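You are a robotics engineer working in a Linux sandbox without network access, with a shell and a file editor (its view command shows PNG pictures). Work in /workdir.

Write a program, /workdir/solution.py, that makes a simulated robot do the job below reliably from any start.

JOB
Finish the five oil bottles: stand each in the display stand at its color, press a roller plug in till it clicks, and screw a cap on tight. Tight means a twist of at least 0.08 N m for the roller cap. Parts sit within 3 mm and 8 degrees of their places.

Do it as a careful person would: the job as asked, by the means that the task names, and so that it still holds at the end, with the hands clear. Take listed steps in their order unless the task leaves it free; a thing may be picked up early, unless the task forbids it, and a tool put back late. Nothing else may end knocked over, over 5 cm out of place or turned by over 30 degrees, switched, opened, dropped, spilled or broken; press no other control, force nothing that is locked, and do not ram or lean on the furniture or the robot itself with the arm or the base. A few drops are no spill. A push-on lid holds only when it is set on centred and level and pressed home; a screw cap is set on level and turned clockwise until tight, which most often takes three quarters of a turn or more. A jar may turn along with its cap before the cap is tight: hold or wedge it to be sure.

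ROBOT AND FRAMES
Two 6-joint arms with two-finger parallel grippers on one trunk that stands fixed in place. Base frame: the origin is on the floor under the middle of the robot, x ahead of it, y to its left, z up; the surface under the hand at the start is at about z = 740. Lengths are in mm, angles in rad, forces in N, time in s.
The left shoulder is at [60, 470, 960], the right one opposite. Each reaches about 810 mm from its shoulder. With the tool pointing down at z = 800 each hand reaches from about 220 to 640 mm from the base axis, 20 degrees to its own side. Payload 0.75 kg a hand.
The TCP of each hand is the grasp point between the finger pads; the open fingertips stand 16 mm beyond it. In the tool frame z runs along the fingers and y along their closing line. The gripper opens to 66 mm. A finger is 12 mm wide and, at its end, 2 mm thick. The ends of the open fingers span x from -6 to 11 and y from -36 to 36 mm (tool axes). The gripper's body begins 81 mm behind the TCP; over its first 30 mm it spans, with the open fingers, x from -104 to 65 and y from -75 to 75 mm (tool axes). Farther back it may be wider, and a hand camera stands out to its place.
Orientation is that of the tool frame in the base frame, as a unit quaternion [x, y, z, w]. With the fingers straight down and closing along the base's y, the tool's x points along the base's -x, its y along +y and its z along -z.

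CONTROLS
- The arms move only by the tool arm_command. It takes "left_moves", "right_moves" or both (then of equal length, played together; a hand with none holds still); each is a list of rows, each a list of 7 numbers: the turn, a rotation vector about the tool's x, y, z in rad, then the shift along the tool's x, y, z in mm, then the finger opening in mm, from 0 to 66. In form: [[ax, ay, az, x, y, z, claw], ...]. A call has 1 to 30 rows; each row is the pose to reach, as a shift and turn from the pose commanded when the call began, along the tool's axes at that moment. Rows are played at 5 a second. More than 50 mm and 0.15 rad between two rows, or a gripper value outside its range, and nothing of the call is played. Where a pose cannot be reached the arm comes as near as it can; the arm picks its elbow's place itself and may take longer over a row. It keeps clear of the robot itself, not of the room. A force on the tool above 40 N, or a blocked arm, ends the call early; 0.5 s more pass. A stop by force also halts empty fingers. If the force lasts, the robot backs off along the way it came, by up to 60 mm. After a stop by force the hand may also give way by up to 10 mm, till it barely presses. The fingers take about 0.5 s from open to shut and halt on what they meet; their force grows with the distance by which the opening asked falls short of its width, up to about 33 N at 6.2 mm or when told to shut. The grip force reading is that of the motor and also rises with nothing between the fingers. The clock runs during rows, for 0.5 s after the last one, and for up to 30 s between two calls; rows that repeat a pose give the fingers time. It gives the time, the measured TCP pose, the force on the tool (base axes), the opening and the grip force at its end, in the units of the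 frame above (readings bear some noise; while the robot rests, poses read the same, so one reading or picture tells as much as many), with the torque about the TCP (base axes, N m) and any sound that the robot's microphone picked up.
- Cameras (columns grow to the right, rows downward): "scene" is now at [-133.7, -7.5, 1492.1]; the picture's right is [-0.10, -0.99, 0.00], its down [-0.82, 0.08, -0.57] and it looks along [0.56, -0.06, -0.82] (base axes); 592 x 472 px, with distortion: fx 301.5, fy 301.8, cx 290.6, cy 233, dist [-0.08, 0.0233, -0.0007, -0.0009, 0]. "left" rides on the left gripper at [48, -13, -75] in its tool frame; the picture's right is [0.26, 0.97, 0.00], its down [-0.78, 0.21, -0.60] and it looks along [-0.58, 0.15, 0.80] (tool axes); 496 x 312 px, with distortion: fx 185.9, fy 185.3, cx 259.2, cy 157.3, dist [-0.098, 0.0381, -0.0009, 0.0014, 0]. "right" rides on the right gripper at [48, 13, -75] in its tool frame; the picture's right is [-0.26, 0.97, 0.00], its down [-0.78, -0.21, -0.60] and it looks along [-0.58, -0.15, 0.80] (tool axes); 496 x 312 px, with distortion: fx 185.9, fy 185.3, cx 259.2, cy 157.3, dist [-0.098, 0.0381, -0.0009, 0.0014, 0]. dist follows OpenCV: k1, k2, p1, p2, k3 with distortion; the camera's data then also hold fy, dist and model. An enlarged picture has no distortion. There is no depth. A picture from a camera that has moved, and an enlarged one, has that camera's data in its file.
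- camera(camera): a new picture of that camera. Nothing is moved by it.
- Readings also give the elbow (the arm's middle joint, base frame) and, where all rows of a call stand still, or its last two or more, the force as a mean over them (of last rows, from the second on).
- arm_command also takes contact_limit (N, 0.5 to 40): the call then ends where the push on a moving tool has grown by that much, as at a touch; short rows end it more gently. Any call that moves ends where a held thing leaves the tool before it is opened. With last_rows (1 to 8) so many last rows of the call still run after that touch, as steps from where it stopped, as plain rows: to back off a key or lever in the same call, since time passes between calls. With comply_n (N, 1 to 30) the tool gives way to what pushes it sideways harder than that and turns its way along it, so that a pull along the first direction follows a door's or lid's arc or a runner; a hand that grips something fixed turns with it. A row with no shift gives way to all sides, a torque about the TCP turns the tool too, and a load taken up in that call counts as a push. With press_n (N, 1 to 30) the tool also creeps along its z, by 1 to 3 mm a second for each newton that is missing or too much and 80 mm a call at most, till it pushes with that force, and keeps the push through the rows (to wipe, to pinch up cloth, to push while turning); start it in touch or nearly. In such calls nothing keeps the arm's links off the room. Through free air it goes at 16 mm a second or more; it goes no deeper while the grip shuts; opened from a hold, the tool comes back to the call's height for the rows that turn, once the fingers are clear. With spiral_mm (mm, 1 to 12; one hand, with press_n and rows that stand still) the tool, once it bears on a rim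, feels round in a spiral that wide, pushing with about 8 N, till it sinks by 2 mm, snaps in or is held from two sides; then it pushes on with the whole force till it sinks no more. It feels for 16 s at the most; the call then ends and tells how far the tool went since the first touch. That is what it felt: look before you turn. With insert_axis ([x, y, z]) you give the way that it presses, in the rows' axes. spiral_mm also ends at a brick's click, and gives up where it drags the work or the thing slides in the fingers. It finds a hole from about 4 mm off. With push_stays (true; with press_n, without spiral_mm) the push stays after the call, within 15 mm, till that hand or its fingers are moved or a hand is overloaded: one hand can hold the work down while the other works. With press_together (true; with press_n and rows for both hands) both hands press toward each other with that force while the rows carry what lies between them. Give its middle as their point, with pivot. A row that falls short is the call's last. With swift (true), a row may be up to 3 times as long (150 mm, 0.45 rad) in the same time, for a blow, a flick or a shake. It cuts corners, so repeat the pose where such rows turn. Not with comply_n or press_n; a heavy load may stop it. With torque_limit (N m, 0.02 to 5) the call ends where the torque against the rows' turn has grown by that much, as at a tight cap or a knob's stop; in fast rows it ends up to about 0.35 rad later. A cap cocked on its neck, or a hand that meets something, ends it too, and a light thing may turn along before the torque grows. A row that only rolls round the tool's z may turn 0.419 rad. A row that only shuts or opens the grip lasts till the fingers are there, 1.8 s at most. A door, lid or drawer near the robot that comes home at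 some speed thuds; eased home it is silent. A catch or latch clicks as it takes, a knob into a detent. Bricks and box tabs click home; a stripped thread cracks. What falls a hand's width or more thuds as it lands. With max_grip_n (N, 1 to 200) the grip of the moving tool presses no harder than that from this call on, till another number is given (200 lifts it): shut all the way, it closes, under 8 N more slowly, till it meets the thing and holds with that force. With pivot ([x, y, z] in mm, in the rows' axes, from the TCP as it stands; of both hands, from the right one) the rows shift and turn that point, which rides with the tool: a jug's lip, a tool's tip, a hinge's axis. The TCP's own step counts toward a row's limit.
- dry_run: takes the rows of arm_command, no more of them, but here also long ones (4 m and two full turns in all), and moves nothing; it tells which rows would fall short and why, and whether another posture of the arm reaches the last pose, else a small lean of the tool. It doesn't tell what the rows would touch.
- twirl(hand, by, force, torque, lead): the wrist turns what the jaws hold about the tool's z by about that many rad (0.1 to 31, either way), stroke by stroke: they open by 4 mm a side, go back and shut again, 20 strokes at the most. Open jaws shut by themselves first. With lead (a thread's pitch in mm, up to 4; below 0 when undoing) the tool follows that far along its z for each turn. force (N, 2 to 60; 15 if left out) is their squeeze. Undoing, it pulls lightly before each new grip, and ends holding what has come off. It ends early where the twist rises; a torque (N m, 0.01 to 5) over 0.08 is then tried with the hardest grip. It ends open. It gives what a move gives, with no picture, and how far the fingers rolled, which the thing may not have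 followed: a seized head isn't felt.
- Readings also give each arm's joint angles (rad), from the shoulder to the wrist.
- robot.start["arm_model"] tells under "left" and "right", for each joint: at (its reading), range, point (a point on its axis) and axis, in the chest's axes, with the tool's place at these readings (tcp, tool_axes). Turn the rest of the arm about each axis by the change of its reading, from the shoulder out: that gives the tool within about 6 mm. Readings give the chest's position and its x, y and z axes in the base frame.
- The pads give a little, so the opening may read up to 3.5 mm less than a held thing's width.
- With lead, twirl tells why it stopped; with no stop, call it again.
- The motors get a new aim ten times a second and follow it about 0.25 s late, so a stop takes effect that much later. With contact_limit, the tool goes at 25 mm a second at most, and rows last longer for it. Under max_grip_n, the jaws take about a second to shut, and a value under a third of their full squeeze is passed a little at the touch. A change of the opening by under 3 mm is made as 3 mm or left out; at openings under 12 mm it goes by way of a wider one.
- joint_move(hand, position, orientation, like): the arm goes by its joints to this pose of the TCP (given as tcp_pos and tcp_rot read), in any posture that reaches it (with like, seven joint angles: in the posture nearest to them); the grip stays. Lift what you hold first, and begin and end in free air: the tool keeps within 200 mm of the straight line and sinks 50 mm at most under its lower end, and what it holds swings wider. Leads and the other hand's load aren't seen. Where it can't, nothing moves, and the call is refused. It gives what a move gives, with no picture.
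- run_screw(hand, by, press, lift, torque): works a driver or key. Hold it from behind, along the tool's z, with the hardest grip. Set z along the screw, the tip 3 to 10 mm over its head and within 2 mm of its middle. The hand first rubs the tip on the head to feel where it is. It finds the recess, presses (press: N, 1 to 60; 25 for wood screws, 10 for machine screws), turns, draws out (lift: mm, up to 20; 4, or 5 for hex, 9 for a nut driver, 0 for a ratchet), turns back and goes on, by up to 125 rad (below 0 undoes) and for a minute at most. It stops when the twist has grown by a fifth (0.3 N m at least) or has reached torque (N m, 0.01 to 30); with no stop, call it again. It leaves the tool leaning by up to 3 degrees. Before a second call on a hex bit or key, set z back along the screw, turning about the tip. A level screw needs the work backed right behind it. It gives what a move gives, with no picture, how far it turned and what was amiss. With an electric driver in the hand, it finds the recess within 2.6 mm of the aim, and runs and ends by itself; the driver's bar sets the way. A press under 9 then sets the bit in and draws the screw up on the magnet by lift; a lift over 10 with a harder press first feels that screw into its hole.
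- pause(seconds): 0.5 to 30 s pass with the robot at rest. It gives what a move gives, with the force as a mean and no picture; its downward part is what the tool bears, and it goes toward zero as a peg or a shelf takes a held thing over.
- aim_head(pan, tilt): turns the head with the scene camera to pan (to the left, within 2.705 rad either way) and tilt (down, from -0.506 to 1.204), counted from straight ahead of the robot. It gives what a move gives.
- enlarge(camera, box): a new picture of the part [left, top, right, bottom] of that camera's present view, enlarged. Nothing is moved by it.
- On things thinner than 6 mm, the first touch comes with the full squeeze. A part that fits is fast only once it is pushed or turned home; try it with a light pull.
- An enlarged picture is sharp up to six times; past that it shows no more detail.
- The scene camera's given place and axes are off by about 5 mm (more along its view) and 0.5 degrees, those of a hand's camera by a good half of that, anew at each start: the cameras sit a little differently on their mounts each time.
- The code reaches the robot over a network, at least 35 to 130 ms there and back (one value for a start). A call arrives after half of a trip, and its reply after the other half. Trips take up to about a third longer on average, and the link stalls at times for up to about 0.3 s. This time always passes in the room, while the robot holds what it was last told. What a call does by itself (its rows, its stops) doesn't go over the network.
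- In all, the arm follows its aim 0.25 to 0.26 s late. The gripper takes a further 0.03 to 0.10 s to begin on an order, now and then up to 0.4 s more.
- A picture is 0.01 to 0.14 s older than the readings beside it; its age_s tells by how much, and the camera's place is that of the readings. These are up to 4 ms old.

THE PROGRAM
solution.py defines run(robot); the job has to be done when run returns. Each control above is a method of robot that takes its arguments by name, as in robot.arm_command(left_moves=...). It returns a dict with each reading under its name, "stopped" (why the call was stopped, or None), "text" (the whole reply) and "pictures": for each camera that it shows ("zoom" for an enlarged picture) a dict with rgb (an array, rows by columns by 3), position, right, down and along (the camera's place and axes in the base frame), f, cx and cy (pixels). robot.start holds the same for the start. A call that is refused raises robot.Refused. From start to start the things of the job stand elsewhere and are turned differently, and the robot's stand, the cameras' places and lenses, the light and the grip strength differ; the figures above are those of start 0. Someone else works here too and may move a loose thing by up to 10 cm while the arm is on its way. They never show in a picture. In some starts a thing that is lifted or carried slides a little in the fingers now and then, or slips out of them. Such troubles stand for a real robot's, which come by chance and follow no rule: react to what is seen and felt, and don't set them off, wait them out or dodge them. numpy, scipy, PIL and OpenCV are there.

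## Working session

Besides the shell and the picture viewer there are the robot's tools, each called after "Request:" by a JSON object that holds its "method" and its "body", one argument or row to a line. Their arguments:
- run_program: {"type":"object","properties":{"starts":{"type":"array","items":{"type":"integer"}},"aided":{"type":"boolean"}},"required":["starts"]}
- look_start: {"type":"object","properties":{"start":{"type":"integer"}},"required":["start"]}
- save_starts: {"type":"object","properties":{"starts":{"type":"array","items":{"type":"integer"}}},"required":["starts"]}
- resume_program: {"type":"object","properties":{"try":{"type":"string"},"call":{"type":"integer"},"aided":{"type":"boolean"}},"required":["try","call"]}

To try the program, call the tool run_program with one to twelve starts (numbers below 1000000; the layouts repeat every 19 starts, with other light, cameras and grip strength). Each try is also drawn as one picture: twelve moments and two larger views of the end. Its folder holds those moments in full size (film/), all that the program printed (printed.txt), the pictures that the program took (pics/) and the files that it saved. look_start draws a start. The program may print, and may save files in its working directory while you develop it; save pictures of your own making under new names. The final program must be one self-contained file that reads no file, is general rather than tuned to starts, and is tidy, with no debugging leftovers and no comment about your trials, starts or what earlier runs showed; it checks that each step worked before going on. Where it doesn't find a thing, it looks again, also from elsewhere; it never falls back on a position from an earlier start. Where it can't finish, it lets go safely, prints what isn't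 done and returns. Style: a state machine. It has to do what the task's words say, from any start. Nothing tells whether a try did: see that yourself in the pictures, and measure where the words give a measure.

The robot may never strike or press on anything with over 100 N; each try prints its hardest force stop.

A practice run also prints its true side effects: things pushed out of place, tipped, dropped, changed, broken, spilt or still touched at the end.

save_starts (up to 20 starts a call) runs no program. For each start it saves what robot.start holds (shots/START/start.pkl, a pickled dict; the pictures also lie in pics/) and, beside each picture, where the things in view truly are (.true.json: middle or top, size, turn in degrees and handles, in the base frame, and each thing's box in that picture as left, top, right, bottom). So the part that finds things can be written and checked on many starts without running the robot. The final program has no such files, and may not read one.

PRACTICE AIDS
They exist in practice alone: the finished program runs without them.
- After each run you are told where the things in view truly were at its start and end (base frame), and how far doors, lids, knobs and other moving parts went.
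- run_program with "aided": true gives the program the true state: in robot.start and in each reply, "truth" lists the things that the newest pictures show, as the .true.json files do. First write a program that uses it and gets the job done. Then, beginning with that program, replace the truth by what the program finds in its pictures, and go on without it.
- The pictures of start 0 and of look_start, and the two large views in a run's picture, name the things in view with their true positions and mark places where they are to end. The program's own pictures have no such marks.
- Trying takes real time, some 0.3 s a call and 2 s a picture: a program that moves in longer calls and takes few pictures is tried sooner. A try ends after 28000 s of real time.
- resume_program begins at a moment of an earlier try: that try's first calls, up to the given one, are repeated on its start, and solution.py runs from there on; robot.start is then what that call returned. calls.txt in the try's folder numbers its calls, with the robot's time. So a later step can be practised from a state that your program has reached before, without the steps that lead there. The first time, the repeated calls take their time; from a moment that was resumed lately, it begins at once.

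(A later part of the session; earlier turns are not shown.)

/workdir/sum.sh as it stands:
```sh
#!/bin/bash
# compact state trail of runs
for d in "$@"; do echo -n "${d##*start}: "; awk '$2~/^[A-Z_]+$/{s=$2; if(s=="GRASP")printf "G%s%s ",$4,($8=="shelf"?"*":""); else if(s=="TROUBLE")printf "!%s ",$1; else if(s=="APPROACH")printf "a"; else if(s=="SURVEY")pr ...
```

```bash
cd /workdir && cat src/50_arm.py
```

```text
# ----------------------------------------------------------- head and arms

SAFE_HEIGHT = 862.0
WIDE_OPEN = 66.0
FULL_SQUEEZE, LIGHT_SQUEEZE = 200, 10
# The hand in the tool frame: height, back, front and thickness of a finger, and boxes round the rest.
FINGER_SECTIONS = np.array([(16.0, -3, 8, 2), (10, -5, 10, 4.2), (4, -7, 12.5, 6.3), (-4, -9.5, 15.5, 9.2),
                            (-14, -13, 19, 13), (-26, -17, 24, 17), (-40, -21, 29, 22), (-62, -29, 27, 27)])
FINGER = np.concatenate([grid(np.linspace(back, front, 4), (0, thick), [z]) for z, back, front, thick in FINGER_SECTIONS])
FINGERTIP = np.array([2.5, 0, 16])
HAND = np.concatenate([Box(low, high).points(step) for low, high, step in (
    ((-32, -75, -105), (20, 75, -80), 26), ((-112, -25, -142), (-55, 25, -97), 46), ((41, -25, -97), (65, 25, -73), 26),
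    ((-35, -33, -150), (33, 33, -140), 70), ((-45, -45, -245), (45, 45, -160), 90))])


def finger_points(opening):
    return (FINGER + [0, opening / 2, 0]) * np.array([[[1, 1, 1]], [[1, -1, 1]]])


class Trouble(Exception):
    """A step did not work; the state machine decides how to go on."""


class Camera:
    def __init__(self, robot, name):
        self.robot, self.name = robot, name
        self.latest = self.whole()

    def whole(self):
        self.latest = View(self.robot.camera(camera=self.name)["pictures"][self.name])
        return self.latest

    def enlarged(self, point, span):
        """A picture that is span mm high at a point of the camera's frame."""
        size = self.latest.size
        half = size / 2 * np.clip(span * self.latest.focal[1] / max(point[2], 20) / size[1], 1 / 6, 0.99)
        middle = np.clip(self.latest.lens(point), half, size - half)
        box = np.round(np.r_[middle - half, middle + half]).tolist()
        return View(self.robot.enlarge(camera=self.name, box=box)["pictures"]["zoom"])


class Head:
    """The scene camera, with its error measured against the board."""

    SPREAD = np.diag([0.01] * 3 + [5.0] * 3) ** 2
    GAZES = (None, (0, 0.95), (-0.5, 0.95), (0.5, 0.95), (0, 0.7))

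    def __init__(self, robot):
        self.robot, self.camera = robot, Camera(robot, "scene")
        self.error = np.eye(4)

    def find_bench(self):
        for gaze in self.GAZES:
            if gaze:
                self.robot.aim_head(pan=gaze[0], tilt=gaze[1])
            view = self.camera.whole()
            bench = Bench.find(view)
            if bench:
                fit = bench.fit(view, view.pose, self.SPREAD, (4, 3, 2, 2))
                self.error = to_pose(fit.values)
                return bench
        return None

    def follow(self, bench):
        bench.follow(self.picture(bench.board[:3, 3], 560))

    def picture(self, point, span):
        view = self.camera.enlarged(apply(inv(self.camera.latest.given @ self.error), point), span)
        view.pose = view.given @ self.error
        return view


class Calibration:
    """Where a hand truly is, learnt from its camera's views of the board.

    The unknowns are six joint offsets, the camera's seat on the hand, the shoulder's
    place and how far each joint bends under weight. What the newest view leaves over
    is put down to play in the joints and holds until the arm next travels.
    """

    SPREAD = np.r_[np.array([1.5, 1.5, 1.5, 3, 3, 3]) * DEG, [0.3 * DEG] * 3, [2.0] * 3, [8.0] * 3,
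                   np.array([0.01, 0.08, 0.25, 0.5, 0.5, 0.01]) * DEG]
    PLAY = np.array([0.08, 0.05, 0.07, 0.25, 0.15, 0.2]) * DEG
    STEPS = SPREAD * 1e-3

    def __init__(self, kinematics, mount):
        self.kin, self.nominal_mount = kinematics, mount
        self.values, self.spread = np.zeros(len(self.SPREAD)), np.diag(self.SPREAD ** 2)
        self.play = np.zeros(6)
        self.sightings = []

    def mount(self, values=None):
        return self.nominal_mount @ to_pose((self.values if values is None else values)[6:12])

    def tool(self, q, values=None, play=None):
        values = self.values if values is None else values
        play = self.play if play is None else play
        return shifted(self.kin.forward(q + values[:6] + values[15:] * self.kin.weight(q) + play), values[12:15])

    def joints(self, frame):
        """The joint readings at which the tool truly has this pose."""
        rough, _ = self.postures(frame)
        return rough - self.values[15:] * self.kin.weight(rough) - self.play

    def postures(self, frames):
        """Rough joint readings for many poses, and the reach left over."""
        q, reach = self.kin.solve(shifted(frames, -self.values[12:15]))
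        return q - self.values[:6], reach

    def linearise(self, q, camera):
        def miss(x):
            return to_twist(inv(camera) @ self.tool(q, x[6:], x[:6]) @ self.mount(x[6:]))

        error, slope = jacobian(miss, np.r_[np.zeros(6), self.values], np.r_[[1e-5] * 6, self.STEPS])
        return error, slope[:, 6:], slope[:, :6] * self.PLAY

    def camera_spread(self, q):
        _, slope, play = self.linearise(q, self.tool(q) @ self.mount())
        return slope @ self.spread @ slope.T + play @ play.T + np.diag([0.001 ** 2] * 3 + [0.2 ** 2] * 3)

    def learn(self, q, camera, information):
        noise = inv(information + np.diag([1.0] * 3 + [1e-4] * 3)) + np.diag([0.0007 ** 2] * 3 + [0.12 ** 2] * 3)
        self.sightings.append({"q": q, "camera": camera, "noise": noise})
        for _ in range(4):
            normal, pull = np.diag(self.SPREAD ** -2.0), self.values / self.SPREAD ** 2
            for seen in self.sightings:
                if "at" not in seen or abs(self.values - seen["at"])[:6].max() > 0.2 * DEG:
                    seen["at"], seen["model"] = self.values, self.linearise(seen["q"], seen["camera"])
                error, slope, play = seen["model"]
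                error = error + slope @ (self.values - seen["at"])
                weight = inv(seen["noise"] + play @ play.T)
                trust = 1 / (1 + error @ weight @ error / 20) if "used" in seen else 1.0
                seen["used"] = True
                normal, pull = normal + trust * slope.T @ weight @ slope, pull + trust * slope.T @ weight @ error
            self.values, self.spread = self.values - np.linalg.solve(normal, pull), inv(normal)
        error, _, play = self.linearise(q, camera)
        self.play = -self.PLAY * (play.T @ np.linalg.solve(noise + play @ play.T, error))


class Arm:
    """One arm, moved by true poses, with its joints' friction and softness allowed for."""

    # A joint rests anywhere between a low and a high lag behind its command (rad, and rad for each N m of weight).
    LOW_LAG = np.array([[-2.5, -3.4, 2.2, -2.8, -2.5, -3.0], [0, 1.15, -1.36, 11, 7, 0]]) / 1000
    HIGH_LAG = np.array([[2.5, 10.8, 3.4, 2.8, 3.0, 3.0], [0, 4.21, 3.16, 11, 7, 0]]) / 1000
    SAG = np.array([0, 2.55, 1.2, 11, 7, 0]) / 1000
    STIFFNESS = np.array([170.0, 200, 400, 75, 140, 20])

    def __init__(self, robot, side):
        self.robot, self.side, self.camera = robot, side, Camera(robot, side)
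        self.kin = Kinematics(robot.start["arm_model"][side], robot.start["chest position"])
        self.read(robot.start)
        self.commanded, self.claw = self.reading, float(np.clip(self.opening, 0, WIDE_OPEN))
        self.cal = Calibration(self.kin, inv(self.reading) @ self.camera.latest.given)
        self.load = None        # the held thing, with its frame in the tool frame
        self.squeeze = FULL_SQUEEZE
        self.snaps = 0
        self.parked = False
        self.adrift = True      # whether the commanded pose is only roughly known

    def read(self, reply):
        side = self.side
        self.reading = pose(Rotation.from_quat(reply[side + "_tcp_rot"]).as_matrix(), reply[side + "_tcp_pos"])
        self.q = self.polish(np.delete(reply[side + "_joint angles"], 2), self.reading)
        self.opening = reply[side + "_opening"]

    def polish(self, q, reading):
        """Joint angles near q that agree with the finer pose reading."""
        frame, points, axes = self.kin.chain(q)
        slope = np.c_[axes * 100, np.cross(axes, frame[:3, 3] - points)].T
        error = np.r_[100 * to_twist(reading @ inv(frame))[:3], reading[:3, 3] - frame[:3, 3]]
        return q + np.linalg.solve(slope.T @ slope + 900 * np.eye(6), slope.T @ error)

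    @property
    def tool(self):
        return self.cal.tool(self.q)

    def holds(self):
        return self.load is not None and self.claw == 0 and self.opening > 5

    def load_points(self):
        return apply(self.tool @ self.load.frame, self.load.shape.skin)

    def rest(self, q):
        """The command under which the joints stay at q."""
        return q - self.SAG * self.kin.weight(q)

    def lead(self, q, heading):
        """The command that draws each joint to q from the side given by its heading (-1 to 1)."""
        heading, rest = np.clip(heading, -1, 1), self.rest(q)
        fixed, weighted = np.where(heading > 0, self.LOW_LAG, self.HIGH_LAG)
        return rest + abs(heading) * (q - fixed - weighted * self.kin.weight(q) - rest)

    def push(self, q, force, heading=0.0):
        """The command under which the tool, at q, pushes with a force."""
        torque = self.kin.levers(q + self.cal.values[:6], self.cal.tool(q)[:3, 3]) @ force
        return self.lead(q, heading + torque) + torque / self.STIFFNESS

    def play(self, aims, claw=None):
        """Set the fingers, then play joint commands as rows."""
        path = [self.commanded] * (1 if claw in (None, self.claw) else 4)
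        self.claw = self.claw if claw is None else float(claw)
        self.parked = False
        for aim in aims:
            path.extend(stages(path[-1], self.kin.forward(aim), 45, 0.145))
        for first in range(1, len(path), 30):
            frames = path[first:first + 30]
            rows = [[*to_twist(inv(self.commanded) @ frame).tolist(), self.claw] for frame in frames]
            self.note(self.robot.arm_command(max_grip_n=self.squeeze, **{self.side + "_moves": rows}), frames[-1])

    def note(self, reply, commanded):
        self.read(reply)
        self.commanded = commanded
        self.snaps += any(sound in reply["text"] for sound in ("snap", "click"))
        if reply["stopped"]:
            self.commanded, self.adrift = self.reading, True
            raise Trouble(f"the {self.side} arm {reply['stopped']}")

    def follow(self, frames, claw=None):
        """Lead the tool through poses, each joint ahead by its friction."""
        path = [self.q] + [self.cal.joints(frame) for frame in frames]
        aims, heading = [], np.zeros(6)
        for before, q in zip(path, path[1:]):
            heading = np.clip(heading + (q - before) / 0.0004, -1, 1)
            aims.append(self.lead(q, heading))
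        self.play(aims + aims[-1:] * 2, claw)

    def line(self, frame, speed, claw=None):
        """Go straight to a pose, at a speed in mm a second."""
        self.follow(stages(self.tool, frame, 0.2 * speed, 0.08), claw)

    def settle(self, frame, within, tries=3):
        for _ in range(tries):
            if norm((self.tool - frame)[:3, 3] * [1, 1, 0.3]) < within:
                return
            goal = self.cal.joints(frame)
            self.play([self.lead(goal, (goal - self.q) / 0.0008)] * 3)

    def raised(self, frame):
        """The pose lifted until the hand and its load clear all that stands on the table."""
        points = [HAND, *finger_points(WIDE_OPEN)] + ([apply(self.load.frame, self.load.shape.skin)] if self.load else [])
        return shifted(frame, UP * max(SAFE_HEIGHT - apply(frame, np.concatenate(points))[:, 2].min(), 0))

    def reachable(self, frame):
        """The raised pose, drawn toward the shoulder until it is within easy reach."""
        frame = self.raised(frame)
        while self.cal.postures(frame)[1] < 25:
            frame = shifted(frame, 5 * unit((self.kin.shoulder - frame[:3, 3]) * [1, 1, 0]))
        return frame

    def rise(self, claw=None):
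        self.line(self.raised(self.tool), 60, claw)

    def travel(self, frame, claw=None):
        """Go up, across by the joints and straight down to a pose."""
        if self.raised(self.tool)[2, 3] > self.tool[2, 3] + 5:
            self.rise()
        if self.adrift:
            self.anchor()
        self.cal.play = np.zeros(6)
        above = self.raised(frame)
        change = self.cal.joints(above) - self.q
        count = int(norm(change * [1.8, 1.6, 1.4, 1, 1, 1]) / 0.12) + 1
        across = [self.raised(self.cal.tool(self.q + change * (k + 1) / count)) for k in range(count)]
        self.follow(across + [above] + stages(above, frame, 14, 0.1), claw)

    def anchor(self):
        """Rows count from the commanded pose, which no reading tells: command a known one where the arm is."""
        aim = self.rest(self.q)
        frame = self.kin.forward(aim)
        self.note(self.robot.joint_move(hand=self.side, position=frame[:3, 3].tolist(), like=np.insert(aim, 2, 0).tolist(),
                                        orientation=Rotation.from_matrix(frame[:3, :3]).as_quat().tolist()), frame)
        self.adrift = False

    def park(self):
        if not self.parked:
            self.travel(pose(facing(0, 0), [300, -520 * self.kin.sense, 1000]))
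            self.parked = True

    def relax(self):
        self.play([self.rest(self.q)] * 2)

    def press(self, forces, ceiling=np.inf):
        """Push straight down, harder each time, until it clicks; give up where the tool stays above a ceiling."""
        start, frame, trim = self.q, self.tool, np.zeros(6)
        snaps = self.snaps
        for force in forces:
            self.play([self.push(start, -force * UP) + trim] * 4)
            if self.snaps > snaps or self.tool[2, 3] < frame[2, 3] - 10 or (force >= 12 and self.tool[2, 3] > ceiling):
                break
            trim += 0.7 * (self.cal.joints(shifted(frame, (self.tool - frame)[2, 3] * UP)) - self.q)
        self.relax()
        return self.snaps > snaps

    def twist(self, frames, force):
        """Lead the tool through poses while it pushes with a force."""
        path = np.array([self.cal.joints(frame) for frame in frames])
        aims = [self.push(q, force, step / 0.002) for q, step in zip(path, np.gradient(path, axis=0))]
        self.play(aims[:1] + aims + aims[-1:] + [self.rest(path[-1])] * 2, claw=0)

    def picture(self, point=None, span=None):
        """A picture from this hand's camera, whole or enlarged about a point, with the best known pose."""
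        camera = self.tool @ self.cal.mount()
        view = self.camera.whole() if point is None else self.camera.enlarged(apply(inv(camera), point), span)
        self.q = self.polish(self.q, view.given @ inv(self.cal.nominal_mount))
        view.pose = self.tool @ self.cal.mount()
        for finger in finger_points(self.opening):
            view.hide(apply(self.tool, finger), 0.012 * view.focal[0])
        return view

    def picture_past_load(self, point=None, span=None):
        view = self.picture(point, span)
        if self.load:
            view.hide(self.load_points(), 0.008 * view.focal[0])
        return view

    def locate(self, bench):
        """Measure the hand's pose against the board, and the stand's against both."""
        view = self.picture_past_load()
        spread = self.cal.camera_spread(self.q)
        wobble = np.sqrt(np.trace(spread[:3, :3]))
        unsure = wobble > 0.7 * DEG
        guesses = bench.guesses(view, min(3 * wobble, 11 * DEG), 60) if unsure else [view.pose]
        guess, fit = max(((guess, bench.fit(view, guess, 4 * spread)) for guess in guesses), key=lambda pair: pair[1].matches)
        if fit.matches < (60 if unsure else 25) or fit.share < 0.5:
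            return False
        self.cal.learn(self.q, guess @ to_pose(fit.values), bench.camera_information(fit))
        if not unsure:
            bench.stand = bench.moved_stand(bench.fit(view, self.tool @ self.cal.mount(), 1e-4 * spread).values)
        return True
```

```bash
cd /workdir && cat src/10_base.py src/20_kin.py src/48_world.py src/60_plan.py
```

```text
"""Finish five roller bottles: stand them at their colours, plug them, cap them.

Lengths are in mm, angles in rad, poses are 4 x 4 matrices in the base frame.
"""
import itertools
from collections import namedtuple

import cv2
import numpy as np
from scipy.linalg import block_diag
from scipy.spatial.transform import Rotation

UP = np.array([0.0, 0.0, 1.0])
DEG = np.pi / 180
inv = np.linalg.inv
norm = np.linalg.norm


# ---------------------------------------------------------------- geometry

def pose(rotation=None, position=None):
    out = np.eye(4)
    if rotation is not None:
        out[:3, :3] = rotation
    if position is not None:
        out[:3, 3] = position
    return out


def to_pose(twist):
    return pose(tilt(twist[:3]), twist[3:6])


def to_twist(frame):
    return np.r_[Rotation.from_matrix(frame[:3, :3]).as_rotvec(), frame[:3, 3]]


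def shifted(frame, shift):
    out = frame.copy()
    out[..., :3, 3] += shift
    return out


def apply(frame, points):
    return np.asarray(points, float) @ frame[:3, :3].T + frame[:3, 3]


def unit(vector):
    return vector / np.maximum(norm(vector, axis=-1, keepdims=True), 1e-9)


def turn(axis, angle):
    """Rotation matrices about the coordinate axis 0, 1 or 2."""
    angle = np.asarray(angle, float)
    i, j = (axis + 1) % 3, (axis + 2) % 3
    out = np.zeros(angle.shape + (3, 3))
    out[..., axis, axis] = 1
    out[..., i, i] = out[..., j, j] = np.cos(angle)
    out[..., j, i] = np.sin(angle)
    out[..., i, j] = -np.sin(angle)
    return out


def about(point, rotation):
    """The motion that turns about a point."""
    return pose(rotation, point - rotation @ point)


def tilt(vector):
    return Rotation.from_rotvec(vector).as_matrix()


def facing(heading, lean):
    """The tool's orientation with the fingers raised from straight down toward a heading."""
    return turn(2, heading) @ turn(1, np.pi - lean)


def bearing(vector):
    return np.arctan2(vector[1], vector[0])


def planar(x, y, yaw, height=0.0):
    return pose(turn(2, yaw), [x, y, height])


def grid(*axes):
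    return np.stack(np.meshgrid(*axes, indexing="ij"), -1).reshape(-1, len(axes))


def stages(start, end, length, angle):
    """Evenly spaced poses after start up to end, at most so far apart."""
    twist = to_twist(inv(start) @ end)
    count = int(max(norm(twist[3:]) / length, norm(twist[:3]) / angle)) + 1
    return [start @ to_pose(twist * (k + 1) / count) for k in range(count)]


def jacobian(function, x, steps):
    value = function(x)
    columns = [(function(x + step * axis) - value) / step for step, axis in zip(steps, np.eye(len(x)))]
    return value, np.stack(columns, -1)




def ramp(values, low, high):
    return np.clip((values - low) / (high - low), 0, 1).astype(np.float32)


def penalty(values, easy, hard):
    """A cost that sets in at the easy value and has grown to one at the hard value."""
    return np.maximum((values - easy) / (hard - easy), 0) ** 3
# -------------------------------------------------------------- kinematics

class Kinematics:
    """Waist, shoulder, elbow and a spherical wrist."""

    UPPER_ARM = np.array([60.0, 0.0, 300.0])
    FOREARM = 300.0
    HAND = 199.5

    def __init__(self, model, chest):
        self.shoulder = np.add(chest, model["point"][1])
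        self.sense = np.sign(model["axis"][0][2])
        self.low, self.high = np.delete(np.array(model["range"]), 2, 0).T

    def chain(self, q):
        """The tool's pose, and a point and the axis of each joint."""
        waist = turn(2, self.sense * q[0])
        upper = waist @ turn(1, q[1])
        fore = upper @ turn(1, q[2])
        rolled = fore @ turn(2, self.sense * q[3])
        tool = rolled @ turn(1, q[4]) @ turn(2, self.sense * q[5])
        elbow = self.shoulder + upper @ self.UPPER_ARM
        wrist = elbow + fore[:, 2] * self.FOREARM
        points = np.array([self.shoulder, self.shoulder, elbow, wrist, wrist, wrist])
        axes = np.array([UP * self.sense, waist[:, 1], waist[:, 1],
                         fore[:, 2] * self.sense, rolled[:, 1], tool[:, 2] * self.sense])
        return pose(tool, wrist + tool[:, 2] * self.HAND), points, axes

    def forward(self, q):
        return self.chain(q)[0]

    def levers(self, q, point):
        """Joint torques in N m for each newton of a force at the point."""
        _, points, axes = self.chain(q)
        return np.cross(axes, point - points) / 1000

    def weight(self, q):
        """Joint torques in N m from the arm's own weight."""
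        tool, points, axes = self.chain(q)
        links = ((1, 8.8, 0.3 * points[1] + 0.7 * points[2]), (2, 6.9, (points[2] + points[3]) / 2),
                 (5, 8.8, points[3] + 90 * tool[:3, 2]))
        return sum(-load * np.cross(axes, centre - points)[:, 2] * (np.arange(6) <= last)
                   for last, load, centre in links) / 1000

    def solve(self, frames):
        """The joint angles for each pose, with the wrist bent down, and the reach left over."""
        wrist = frames[..., :3, 3] - self.HAND * frames[..., :3, 2] - self.shoulder
        upper, span = norm(self.UPPER_ARM), norm(wrist, axis=-1)
        bend = np.arccos(np.clip((span ** 2 - upper ** 2 - self.FOREARM ** 2) / (2 * upper * self.FOREARM), -1, 1))
        crank = np.arctan2(self.UPPER_ARM[0], self.UPPER_ARM[2])
        waist = np.arctan2(wrist[..., 1], wrist[..., 0])
        shoulder = (np.arccos(wrist[..., 2] / span) - crank
                    - np.arctan2(self.FOREARM * np.sin(bend), upper + self.FOREARM * np.cos(bend)))
        elbow = bend + crank
        rest = np.swapaxes(turn(2, waist) @ turn(1, shoulder + elbow), -1, -2) @ frames[..., :3, :3]
        roll = np.arctan2(rest[..., 1, 2], rest[..., 0, 2])
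        pitch = np.arccos(np.clip(rest[..., 2, 2], -1, 1))
        spin = np.arctan2(rest[..., 2, 1], -rest[..., 2, 0])
        q = np.stack([self.sense * waist, shoulder, elbow, self.sense * roll, pitch, self.sense * spin], -1)
        return q, upper + self.FOREARM - span

    def strain(self, q, reach):
        """The cost of postures near full stretch, a straight wrist or the end of a joint's range."""
        slack = np.minimum(q - self.low, self.high - q).min(-1)
        cost = (penalty(reach, 50, 16) + penalty(slack, 0.25, 0.08) + penalty(q[..., 2], 2.5, 2.8)
                + penalty(abs(q[..., 3]), 1.4, 1.9) + penalty(q[..., 4], 0.55, 0.3))
        return np.where((reach > 8) & (slack > 0.03) & (q[..., 4] > 0.2), cost, np.inf)


# ------------------------------------------------------------ what is known

EMPTY, STANDING, PLUG_SET, PLUG_HOME, CAP_SET, TIGHT = range(6)
NEEDS = (BOTTLE, PLUG, PLUG, CAP, CAP, None)
LEFT_TO_DO = ("has no bottle", "has no plug", "has its plug not pressed home", "has no cap", "has its cap not tight")


class Place:
    """A hole of the stand and how far its bottle has got."""

    def __init__(self, index, colour):
        self.index, self.colour = index, colour
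        self.stage = EMPTY
        self.shape = None
        self.gap = 0.0          # by which the plug or cap stands above its home
        self.clicked = False
        self.tries = dict.fromkeys(PARTS, 0)

    def update(self, shape, gap):
        self.shape, self.gap = shape, gap
        self.clicked &= shape is not BOTTLE
        self.stage = {None: EMPTY, BOTTLE: STANDING, PLUGGED: PLUG_HOME if self.clicked else PLUG_SET,
                      CAPPED: TIGHT if self.stage == TIGHT and gap < 1 else CAP_SET}[shape]


class World:
    """The bench, the loose things on it and the places in the stand."""

    CONVINCING = {BOTTLE: 0.55, PLUG: 0.5, CAP: 0.62}

    def __init__(self, bench, colours):
        self.bench = bench
        self.places = [Place(index, colour) for index, colour in enumerate(colours)]
        self.loose, self.doubts = [], []

    def bottle(self, place):
        return Thing(place.shape, pose(None, self.bench.holes()[place.index]))

    def placed(self):
        return [self.bottle(place) for place in self.places if place.shape]

    def suited(self, place):
        """The loose things that could be this place's next part."""
        return [thing for thing in self.loose if thing.shape is NEEDS[place.stage] and thing.place in (None, place.index)]

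    def seated(self, place, part):
        return Thing(part, pose(None, self.bench.holes()[place.index] + part.seat * UP))

    def clearance(self, points, apart=None):
        """Distance from points to the nearest obstacle, save the table and what stands where the thing apart is."""
        things = [thing for thing in self.loose + self.placed() if not apart or thing.distance(apart.at(2)) > 0]
        solids = self.bench.blocks() + self.bench.surroundings() + tuple((np.eye(4), thing) for thing in things)
        flat, out = points.reshape(-1, 3), np.full(points.shape[:-1], 60.0)
        if len(flat):
            middle = flat.mean(0)
            extent = norm(flat - middle, axis=1).max()
            for frame, solid in solids:
                if solid.distance(apply(inv(frame), middle)) < extent + 10:
                    out = np.minimum(out, solid.distance(apply(inv(frame), points)))
        return out

    def observe(self, view, near):
        """Bring the loose things up to date with a picture."""
        finder = Finder(view, self.bench, near)

        def plain(thing):
            return finder.exposed(thing) > 0.75 and view.scale(thing.centre) > 1.2

        for bottle in self.placed():
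            finder.explain(bottle)
        seen = []
        for part in (BOTTLE, CAP, PLUG):
            for thing in sorted(self.candidates(finder, part), key=lambda found: -found.score):
                old = next((old for old in self.loose if old.shape is part and old not in seen
                            and thing.distance(old.centre) < 2), None)
                if thing.score + 0.05 * bool(old) > self.CONVINCING[part] and finder.exposed(thing) > 0.45:
                    if plain(thing) or not old or thing.score > old.score:
                        self.record(view, thing, old)
                    seen.append(old or thing)
                    finder.explain(thing)
        self.loose = seen + [old for old in self.loose if not plain(old) and all(thing.distance(old.centre) > 2 for thing in seen)]

    def candidates(self, finder, part):
        kinds = [(place.index, place.colour) for place in self.places if place.stage == EMPTY] if part is BOTTLE else [(None, None)]
        for index, colour in kinds:
            for thing in finder.find(part, colour, [old for old in self.loose if old.shape is part and old.place == index]):
                if thing.score > self.CONVINCING[part] - 0.08:
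                    thing.place, thing.score = index, (thing.score + self.measure(finder.view, thing, thorough=False)) / 2
                    yield thing

    def record(self, view, thing, old):
        """Merge a sighting with what was known of the same thing."""
        if thing.shape is CAP:
            thing.heading = cap_heading(view, self.bench, thing)
            thing.heading += 0.8 * old.heading * round(old.axis @ thing.axis) if old else 0
            if thing.heading < 0:
                thing.frame, thing.heading = thing.frame @ pose(turn(0, np.pi), CAP.length * UP), -thing.heading
        if old:
            vars(old).update(vars(thing))

    def doubt(self, thing):
        """Forget a thing that was not as it seemed, and trust what is seen there less from now on."""
        self.loose = [other for other in self.loose if other is not thing]
        self.doubts.append(thing.centre)

    def distrust(self, thing):
        return sum(thing.distance(spot) < 5 for spot in self.doubts) + penalty(thing.score - self.CONVINCING[thing.shape], 0.05, 0)

    def measure(self, view, thing, thorough=True):
        """Fit a loose thing's pose closely; the share of its outline that was found."""
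        spread = (0.5, 0.5, 2, 2, 0.7, 0.01) if thing.upright else (4, 2.5, 0.7, 2, 2, 0.01)
        thing.frame, fit = refine(view, self.bench, thing.shape, thing.frame, spread, thorough=thorough)
        return fit.share

    def examine(self, view, place):
        """Find out from a picture what stands in a place."""
        hole = self.bench.holes()[place.index]
        frame, body = refine(view, self.bench, BODY, pose(None, hole), (1, 1, 1.5, 1.5, 0.7, 0.01))
        spokes = turn(2, bearing(view.pose[:3, 3] - hole) + np.linspace(-1.1, 1.1, 12))[..., 0]

        def colours(radius, low, high):
            points = apply(frame, radius * spokes + np.linspace(low, high, 9)[:, None, None] * UP)
            return cv2.split(cv2.cvtColor(view.sample(view.project(points)).clip(0, 255) / 255, cv2.COLOR_RGB2HSV))

        hue, saturation, _ = colours(9, 28, 49)
        nearest = np.argmin([hue_gap(hue, other.colour[0]) for other in self.places], 0)
        if body.share < 0.52 or np.mean((nearest == place.index) & (saturation > 0.15)) < 0.4:
            place.update(None, 0.0)
            return
        white = np.percentile(view.image.max(2), 90) / 255
        mouth, crown = np.median(colours(-2.5, 68.5, 70)[2]) / white, np.median(colours(-7, 78, 87)[2]) / white
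        guesses = [(PLUGGED, 0), (PLUGGED, 3.6)] if mouth > 0.45 else [(BOTTLE, 0)]
        guesses += [(CAPPED, gap) for gap in (0, 1.8, 3.6, 5.4, 7.2) if crown < 0.5]
        trials = [(shape, gap, refine(view, self.bench, shape, frame, (1.5, 1.5, 1.5, 1.5, 0.8, 1.5), gap, thorough=False)[1])
                  for shape, gap in guesses]
        shape, gap, fit = max(trials, key=lambda trial: trial[2].share + 0.15 * (trial[0] is CAPPED))
        place.update(shape, gap + fit.values[5])


# ---------------------------------------------------------------- planning

SPIN_STEP = 10 * DEG
SPINS = np.array([pose(rotation) for rotation in turn(2, np.arange(36) * SPIN_STEP)])
LEANS = np.array([0, 12, 24, 32, 40, 46, 51, 56, 61, 66]) * DEG
OTHER_LEANS = np.array([78, 90, 105, 120, 130, -50, -62, -76, -90]) * DEG
SKEWS = np.array([-25, 0, 25, 90, 155, 180, 205, 270]) * DEG
GAPS, GAP_COSTS = np.array([7.0, 4.5, 3.0, 1.7]), np.array([0.0, 0.04, 0.2, 0.7])
TOO_COSTLY = 15.0

Way = namedtuple("Way", "cost arm frame opening")
Move = namedtuple("Move", "cost thing place take shelf")


def side_grip(part, lean):
    """The tool's pose in a part's frame: leaning from its axis, with the camera toward its lower end."""
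    height = part.hold + part.bite * abs(np.cos(lean)) + 5.5 * abs(np.sin(lean))
    return pose(facing(0, lean), height * UP) @ pose(None, part.bite * UP - FINGERTIP)


def all_grips(part):
    """Grips and their costs. Those in which a part can be fitted come first; the rest only serve to lay it elsewhere."""
    grips = [(side_grip(part, lean), 0.0) for lean in np.r_[LEANS, OTHER_LEANS]]
    if part is not BOTTLE:
        grips += [(pose(facing(0, np.pi / 2) @ turn(2, skew), part.mark * UP) @ pose(None, [aside, 0, part.bite] - FINGERTIP),
                   0.1 + 0.8 * abs(np.sin(skew)) + 0.1 * abs(aside))
                  for skew, aside in grid(SKEWS, (-2.5, 0, 2.5))]
    return map(np.array, zip(*grips))


class Ways:
    """What it costs each arm to be at a thing, for each grip and each turn about the thing's axis."""

    def __init__(self, world, arms, thing, grips, lift=True):
        self.arms = arms
        self.frames = thing.frame @ SPINS @ grips[:, None]
        self.cost = np.full((len(arms),) + self.frames.shape[:2], np.inf)
        self.spans = np.zeros(self.frames.shape[:2] + (2,))
        usable = (abs(self.frames[..., 2, 1]) < 0.45) & (self.frames[..., 2, 2] < -0.3)
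        rise = (SAFE_HEIGHT - apply(thing.frame, thing.shape.skin)[:, 2].min()) * UP
        for cost, arm in zip(self.cost, arms):
            cost[usable] = np.max([arm.kin.strain(*arm.cal.postures(shifted(self.frames[usable], shift)))
                                   for shift in (0, rise * lift)], 0)
        usable = self.cost.min(0) < TOO_COSTLY
        frames = self.frames[usable]

        def crowding(points, easy, hard, pardon):
            points = points @ np.swapaxes(frames[:, :3, :3], 1, 2) + frames[:, None, :3, 3]
            free = np.minimum(world.clearance(points, thing), world.bench.above_floor(points + pardon * UP))
            return penalty(free.min(-1), easy, hard)

        across = frames[:, :3, 1] @ apply(thing.frame, thing.shape.skin).T + inv(frames)[:, 1, 3:]
        spans = np.array([across.max(1), -across.min(1)])
        fingers = np.array([crowding((FINGER + (span + GAPS[:, None])[..., None, None] * [0, 1, 0]) * [1, side, 1], 4, 1, 3.5)
                            for span, side in zip(spans, (1, -1))]) + GAP_COSTS[:, None]
        if thing.upright:
            fingers[:] = fingers.mean(0)
        self.spans[usable] = (spans + GAPS[fingers.argmin(1)]).T
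        self.cost[:, usable] += (fingers.min(1).sum(0) + crowding(HAND, 16, 7, 0)
                                 + 4 * frames[:, 2, 1] ** 2 + 0.25 * (1 + frames[:, 2, 2]))

    def best(self, arm=0, grip=0):
        spin = self.cost[arm, grip].argmin()
        frame, (first, second) = self.frames[grip, spin], self.spans[grip, spin]
        return Way(self.cost[arm, grip, spin], self.arms[arm], frame @ pose(None, [0, (first - second) / 2, 0]), first + second)


class Planner:
    def __init__(self, world, arms):
        self.world, self.arms = world, arms

    def remoteness(self, place):
        """Far holes are served first, since a hand must lean over the nearer ones to reach them."""
        return min(norm(self.world.bench.holes()[place.index] - arm.kin.shoulder) for arm in self.arms)

    def change(self, preferred):
        """The cost of changing arms."""
        return np.array([[0.15 * (arm is not preferred)] for arm in self.arms])

    def shelves(self, part):
        """Poses on free spots of the board in which a part can be put down for a new grip."""
        spots = apply(self.world.bench.board, grid(np.arange(-100, 101, 20), np.arange(-280, 281, 20), [0]))
        crowding = penalty(self.world.clearance(spots + 8 * UP), 60, 30)
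        left, right = (((norm(spots - arm.kin.shoulder, axis=1) - 500) / 200) ** 2 for arm in self.arms)
        for index in {np.argmin(crowding + stretch) for stretch in (left, right, np.maximum(left, right))}:
            if part is not PLUG:
                yield Thing(part, pose(None, spots[index]))
            for yaw in np.arange(0, 360, 30) * DEG:
                yield Thing(part, lying(part, spots[index] + part.width / 2 * UP, yaw))

    def move(self, pairs, preferred):
        """The cheapest move for one of the (thing, place) pairs: to its place, or to a shelf on the way."""
        part = pairs[0][0].shape
        grips, risks = all_grips(part)
        fitting = np.r_[penalty(LEANS, 34 * DEG, 14 * DEG) + penalty(LEANS, 52 * DEG, 68 * DEG),
                        np.full(len(grips) - len(LEANS), np.inf)]

        def ways(thing):
            return Ways(self.world, self.arms, thing, grips)

        takes = {thing: ways(thing) for thing, _ in pairs}
        fits = {place: ways(self.world.seated(place, part)).cost.min(2) + fitting for place in {place for _, place in pairs}}

        def option(thing, place, shelf, onward):
            cost = takes[thing].cost.min(2) + risks + onward + self.change(preferred)
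            take = takes[thing].best(*np.unravel_index(cost.argmin(), cost.shape))
            return Move(cost.min() + self.world.distrust(thing), thing, place, take, shelf)

        moves = [option(thing, place, None, fits[place]) for thing, place in pairs]
        if min(move.cost for move in moves) > 1.2:
            for shelf in self.shelves(part):
                there = ways(shelf).cost.min(2)
                moves += [option(thing, place, shelf, there + 1 + (there + fits[place]).min()) for thing, place in pairs]
        return min(moves, key=lambda move: move.cost - self.remoteness(move.place) / 50)

    def put(self, arm, goals):
        """The best of some goals for what an arm holds, and the way to be there."""
        grip = inv(arm.load.frame)[None]
        return min(((goal, Ways(self.world, [arm], goal, grip).best()) for goal in goals), key=lambda pair: pair[1].cost)

    def sweep(self, thing, steps, preferred):
        """The way to grip a seated thing that lets the hand go clockwise round it, and by what angle."""
        ways = Ways(self.world, self.arms, thing, np.array([side_grip(thing.shape, lean) for lean in LEANS]), lift=False)
        worst = np.maximum.accumulate([np.roll(ways.cost, k, 2) for k in range(max(steps) + 1)])
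        cost = np.array([worst[count] + self.change(preferred)[..., None] + 6 / (count + 1) for count in steps])
        index, arm, grip, spin = np.unravel_index(cost.argmin(), cost.shape)
        opening = ways.spans[grip, spin - np.arange(steps[index] + 1)].sum(1).min()
        return Way(cost.min(), self.arms[arm], ways.frames[grip, spin], opening), steps[index] * SPIN_STEP
```

```bash
cd /workdir && cat dev/trace.py; cat tr.sh; ./sum.sh runs/034_start61 | cut -c1-1500; ./tr.sh 034_61 "would not go in" 1 40 10 200
```

```text
import pickle, time, traceback, io, base64, zlib
np.set_printoptions(precision=1,suppress=True,linewidth=220,floatmode='fixed')
OUT=open('out.txt','w')
RB=[None]
def P(*a): print('%4d'%RB[0].n,*a,file=OUT,flush=True)
_SH={'BOTTLE':BOTTLE,'PLUG':PLUG,'CAP':CAP,'PLUGGED':PLUGGED,'CAPPED':CAPPED}
def shname(s): return [k for k,v in _SH.items() if v is s][0]
class Pk(pickle.Pickler):
    def persistent_id(self,o):
        if isinstance(o,Shape): return shname(o)
        if isinstance(o,type) and globals().get(o.__name__) is o and o is not Rotation: return o.__name__
        if o is RB[0]: return 'ROBOT'
class Up(pickle.Unpickler):
    def persistent_load(self,k): return RB[0] if k=='ROBOT' else globals()[k]
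def dumps(o):
    f=io.BytesIO(); Pk(f).dump(o); return zlib.compress(f.getvalue())
def loads(b): return Up(io.BytesIO(zlib.decompress(b))).load()
View.__getstate__=lambda s:{k:v for k,v in vars(s).items() if k!='image'}
class Logged:
    def __init__(self, robot):
        self._r=robot; self.start=robot.start; self.Refused=robot.Refused; self.n=0; self.truth=[]; self.t=0; self.board=None
        self._f=open('log.pkl','wb'); self._put('start',{},robot.start)
    def _put(self,name,kw,r):
        d={k:v for k,v in r.items() if k!='pictures'}
        d['pictures']={c:{k:v for k,v in p.items() if k!='rgb'} for c,p in r.get('pictures',{}).items()}
        pickle.dump((self.n,name,kw,d),self._f); self._f.flush()
    def note(self,tag,**kw):
        pickle.dump((self.n,'note:'+tag,dumps(kw),{}),self._f); self._f.flush()
    def __getattr__(self,name):
        def call(**kw):
            self.n+=1
            try: r=getattr(self._r,name)(**kw)
            except self.Refused as e:
                self._put(name,kw,{'refused':str(e)}); raise
            if r.get('pictures'): self.truth=r.get('truth',[])
            for t in r.get('truth',[])+self.start.get('truth',[]):
                if self.board is None and ('stand' in t['name'] or 'board' in t['name']): self.board=planar(t['centre'][0]-45*('stand' in t['name']),t['centre'][1],0,749)
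            if self.board is not None and J[0] and J[0].bench and OFF[0] is None: OFF[0]=self.board@inv(J[0].bench.board)
            self.t=r.get('time_s',self.t)
            if name=='arm_command':
                x=' | '.join(l for l in r['text'].split('\n') if not l.startswith(('left_','right_','chest','head','time_s','truth','left joints','right joints','stops so far')))
                if x.strip(): P('      !',x[:260])
            self._put(name,kw,r); return r
        return call
def err(shape,frame,gap=0):
    part={PLUGGED:BOTTLE,CAPPED:BOTTLE}.get(shape,shape); c=Thing(part,frame).centre
    ts=[t for t in RB[0].truth if t['name'].endswith(part.name)]
    if not ts or not J[0].bench or OFF[0] is None: return ''
    c=apply(OFF[0],c); t=min(ts,key=lambda t:norm(c-t['centre']))
    return 'err %s tilt %d/%.0f'%(c-t['centre'],t['tilt'],np.arccos(np.clip(frame[2,2],-1,1))/DEG)
J=[None]; OFF=[None]
def wrapm(cls,name,after,before=None):
    f=getattr(cls,name)
    def g(*a,**k):
        if before: before(*a,**k)
        r=f(*a,**k); after(r,*a,**k); return r
    g.__name__=name; setattr(cls,name,g)
wrapm(View,'__init__',lambda r,s,p:setattr(s,'n',RB[0].n if RB[0] else 0))
def desc(t): return '%s%s %d,%d%s %.2f%s'%(t.shape.name[0],'' if t.place is None else t.place,*t.centre[:2],'S' if t.axis[2]>.7 else 'U' if t.upright else 'L%d'%(bearing(t.axis)/DEG),t.score,'/%.1f'%t.heading if t.shape is CAP else '')
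def _ob(w,v,near,*a): RB[0].note('observe',world=w,view=v,near=near); w._was={t:desc(t) for t in w.loose}
def _oa(r,w,v,near,*a):
    was=w._was; del w._was
    P('   obs',*[('=' if t in was else '+')+desc(t)+';' for t in w.loose if was.get(t)!=desc(t)],*['-'+d+';' for t,d in was.items() if t not in w.loose])
def install():
    global refine,seek
    wrapm(World,'observe',_oa,_ob)
    wrapm(World,'examine',lambda r,w,v,p:P('   examine',p.index,'stage',p.stage,'gap %.1f'%p.gap,stack(w,p)),lambda w,v,p:RB[0].note('examine',world=w,view=v,index=p.index))
    def traced(f):
      def g(view,bench,shape,frame,spread,*a,**k):
        import sys
        F,fit=f(view,bench,shape,frame,spread,*a,**k); who=sys._getframe(1).f_code.co_name
        if who=='measure': who=sys._getframe(2).f_code.co_name
        if who in('grasp','check_load','seat'):
            RB[0].note(who,view=view,bench=bench,shape=shape,frame=frame,result=F,spread=spread,reach=2.5)
            P('   fit',who,'share %.2f/%d'%(fit.share,fit.matches),fit.values[:2]/DEG,(inv(frame)@F)[:3,3],err(shape,F))
        return F,fit
      return g
    refine=traced(refine)
    wrapm(Arm,'locate',lambda r,a,b:None if r else P('   no locate'),lambda a,b:RB[0].note('locate',arm=a,bench=b) if len(a.cal.sightings)<8 else None)
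    wrapm(Bench,'follow',lambda r,b,v:P('   follow',*[to_twist(inv(o)@n)[[3,4,2]]*[1,1,57] for o,n in zip(vars(b).pop('_o'),(b.board,b.stand))]),lambda b,v:vars(b).update(_o=(b.board,b.stand)))
    wrapm(Arm,'press',lambda r,a,*f:P('   press',r,'sank %s'%((a.tool-a._t0)[:3,3]),'steps',RB[0].n-a._n0-1),lambda a,*f:vars(a).update(_t0=a.tool,_n0=RB[0].n))
    wrapm(Arm,'line',lambda r,a,F,sp,*c:P('      line',(a.tool-F)[:3,3]) if sp<26 else None)
    wrapm(Arm,'lead',lambda r,a,q,h:vars(a).update(_lead=(q,np.clip(h,-1,1),r)))
    def lagnote(r,a,aims,*c,**k):
        if len(aims) and aims[-1] is a._lead[2]: RB[0].note('lag',side=a.side,goal=a._lead[0],heading=a._lead[1],aim=aims[-1],q=a.q,q0=a._q0,w=a.kin.weight(a.q),rows=len(aims),load=bool(a.load))
    wrapm(Arm,'play',lagnote,lambda a,*c,**k:vars(a).update(_q0=a.q))
    for name in [k for k in STATES if hasattr(Job,k)]:
        def mk(name,f):
            def g(j):
                RB[0].note('state',name=name,job=j,off=OFF[0]) if name not in('choose',) else None
                x=''
                if name in('approach','grasp'):
                    m=j.move; x='%s -> %s %s cost %.1f lean %.0f skew %.0f open %.0f'%(desc(m.thing),'shelf '+desc(m.shelf) if m.shelf else m.place.index,m.take.arm.side,m.cost,np.arccos(-m.take.frame[:3,2]@m.thing.axis)/DEG,np.arcsin(np.clip(m.take.frame[:3,1]@m.thing.axis,-1,1))/DEG,m.take.opening)
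                if name=='carry': x='opening %.1f'%j.arm.opening
                if name!='choose': P(name.upper(),'t%d'%RB[0].t,x)
                if STOP and STOP(j,name): return None
                try: r=f(j)
                except (Trouble,RB[0].Refused) as e: P('TROUBLE',e); raise
                if name=='prepare':
                    P('   board',j.bench.board[:3,3],[p.colour[0].round() for p in j.world.places])
                if name=='calibrate': [P('   cal',len(a.cal.sightings),a.cal.values[:6]/DEG,a.cal.values[9:15]) for a in j.arms]
                if name in('screw','tighten'): P('   by',j.arm.side,'lean %.0f cost %.1f open %.0f'%(np.arccos(-j.way.frame[2,2])/DEG,j.way.cost,j.way.opening))
                return r
            g.__name__=name; return g
        setattr(Job,name,mk(name,getattr(Job,name)))
def stack(w,p):
    if OFF[0] is None: return ''
    h=apply(OFF[0],w.bench.holes()[p.index]); ts={t['name'].split()[-1]:t for t in RB[0].truth if norm(h[:2]-t['centre'][:2])<15 or 'stand' in t['name']}
    return ' '.join('%s %s t%d'%(k,(np.array(t['centre'])-(0 if k=='stand' else h*[1,1,0])),t['tilt']) for k,t in ts.items())+(' rel %d'%((ts['cap']['yaw']-ts['bottle']['yaw']+180)%360-180) if 'cap' in ts and 'bottle' in ts else '')
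STATES='prepare calibrate survey search choose approach grasp carry shelve insert check press_home screw tighten review recover finish'.split()
STOP=None; RESUME=None
def run(robot):
    RB[0]=robot=Logged(robot); install(); t0=time.process_time()
    try:
        if RESUME:
            d=loads(base64.b64decode(RESUME)); j=J[0]=d['job']; OFF[0]=d['off']
            j.prepare=getattr(j,d['name']); st=j.prepare
            def first():
                del j.prepare; return st
            j.prepare=first; j.run()
        else:
            J[0]=Job(robot); J[0].run()
    except Exception: P(traceback.format_exc()); raise
    P('END',[p.stage for p in J[0].world.places],'t%d cpu %d'%(robot.t,time.process_time()-t0))
#!/bin/bash
# tr.sh run_start pattern nth before after
f=/workdir/runs/${1/_/_start}/out.txt; grep -v "! stops so far: [0-9]*, the hardest at [0-9]* N$" $f > /tmp/o.txt
n=$(grep -n "$2" /tmp/o.txt | sed -n "${3:-1}p" | cut -d: -f1); a=$((n-${4:-10})); [ $a -lt 1 ] && a=1
sed -n "$a,$((n+${5:-3}))p" /tmp/o.txt | sed 's/  */ /g' | cut -c1-${6:-190}
61: SV aGb4 aGb2 aGb3 aGb1 SV SEARCH aGb0 !198 SV aGb0 !243 SV aGb0 !277 SV aGb0 !307 SV aGb0 !337 SV aGb0 !367 SV aGb0* !398 SV aGb0* !431 SV SV SEARCH aGp !474 SV aGp !506 SV aGp* !538 SV aGp* !571 SV aGp* !604 SV aGp !636 SV aGp* !668 SV aGp* !700 SV aGp* !733 SV aGp* !766 SV aGp !798 SV aGp* !830 SV aGp* !862 SV aGp* !895 SV aGp* !928 SV aGp !959 SV aGp* !990 SV aGp* !1021 SV aGp* !1054 SV aGp* !1086 SV aGp !1118 SV aGp* !1149 1151 END [0, 1, 1, 1, 1] t3271 cpu 1446
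 132 CHECK t307 
 135 examine 3 stage 1 gap 0.0 bottle [ -0.6 -1.9 791.0] t0 stand [ 382.0 -112.0 763.0] t0
 135 APPROACH t312 b1 317,119S 0.84 -> 1 right cost 0.2 lean 32 skew 0 open 34
 141 obs =b1 318,120S 0.90;
 141 GRASP t328 b1 318,120S 0.90 -> 1 right cost 0.1 lean 32 skew -0 open 34
 144 fit grasp share 0.79/202 [0.4 0.2] [ 0.3 -0.5 0.5] err [-0.2 -0.7 1.1] tilt 0/1
 146 line [-0.2 -1.3 -1.1]
 149 CARRY t348 opening 18.5
 150 fit check_load share 0.89/126 [-0.3 -1.1] [2.9 0.4 0.1] err [-0.6 -0.3 0.4] tilt 1/2
 151 INSERT t354 
 152 fit check_load share 0.78/111 [-0.1 0.1] [-0.0 -0.1 -0.0] err [ 0.5 -0.9 1.3] tilt 1/0
 154 line [ 0.2 -0.9 1.6]
 155 line [-0.2 0.0 0.1]
 156 line [-0.2 -0.2 1.2]
 157 CHECK t363 
 161 examine 1 stage 1 gap 0.0 bottle [ -0.1 0.3 791.0] t0 stand [ 382.0 -112.0 763.0] t0
 161 SURVEY t370 
 163 follow [0.0 0.0 0.0] [ 0.0 0.0 -0.0]
 164 obs -b1 326,144L72 0.66;
 165 obs =p 230,-178L-110 0.54;
 166 obs =c 343,-332S 0.94/2.6; =c 343,-282S 0.92/2.4; =p 258,-287S 0.66; =p 320,-236L-1 0.66; =p 293,-364L124 0.61; =p 230,-178L-108 0.58;
 167 obs =c 343,-382S 0.94/1.9; =c 343,-332S 0.93/2.9; =p 258,-287S 0.69; =p 249,-459L98 0.67; =p 293,-364L124 0.64;
 168 obs
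 169 obs
 170 obs =c 343,-332S 0.94/3.1; =c 343,-282S 0.91/2.7; =c 455,-246L65 0.86/0.0; =c 499,-329L-2 0.69/1.5; =p 320,-236L-1 0.68; =p 258,-287S 0.65;
 171 obs =c 343,-282S 0.93/2.9; =c 343,-332S 0.92/3.2; =c 343,-382S 0.91/2.3; =c 499,-329L-2 0.69/1.8; =p 292,-363L125 0.56;
 171 SEARCH t377 
 174 obs =b0 207,102S 0.75;
 174 APPROACH t412 b0 207,102S 0.75 -> 0 right cost 0.2 lean 32 skew -0 open 34
 179 obs
 179 GRASP t430 b0 207,102S 0.75 -> 0 right cost 0.1 lean 32 skew -0 open 34
 180 ! right hand out of reach, approached as far as the arm can: row 9 (row 9: the arm would meet the robot's body; short by 6.0 mm and 0.0 rad)
 182 fit grasp share 0.69/175 [0.5 0.1] [-0.4 0.2 0.1] err [-0.0 -0.4 0.4] tilt 0/0
 183 ! right hand out of reach, approached as far as the arm can: row 7 (row 7: the arm would meet the robot's body; short by 10.0 mm and 0.0 rad)
 187 line [-0.2 -0.8 13.0]
 191 CARRY t450 opening 18.5
 192 fit check_load share 0.78/133 [-1.6 -0.6] [ 1.5 -0.9 1.4] err [-0.1 -1.2 0.6] tilt 2/1
 193 INSERT t457 
 194 fit check_load share 0.78/134 [-0.5 0.1] [-0.1 -0.2 0.0] err [ 0.1 -0.9 1.2] tilt 2/1
 196 line [-1.3 0.5 16.5]
 198 TROUBLE the bottle would not go in
 198 RECOVER t462 
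 201 line [-0.5 0.2 16.1]
 205 follow [0.0 0.0 0.0] [-0.0 0.0 0.0]
 208 examine 0 stage 0 gap 0.0 stand [ 382.0 -112.0 763.0] t0
 208 SURVEY t490 
 210 follow [0.0 0.0 0.0] [ 0.0 -0.0 0.0]
 211 obs
 212 obs =b0 283,-107S 0.75; =p 230,-178L-110 0.54;
 213 obs =b0 284,-107S 0.73; =c 343,-332S 0.93/3.4; =c 343,-282S 0.92/3.2; =p 320,-236L-1 0.66; =p 258,-287S 0.64; =p 293,-364L124 0.62; =p 230,-178L-108 0.58;
 214 obs =c 343,-382S 0.94/2.6; =c 343,-332S 0.92/3.5; =p 258,-287S 0.69; =p 249,-459L98 0.69; =p 293,-364L124 0.64;
```

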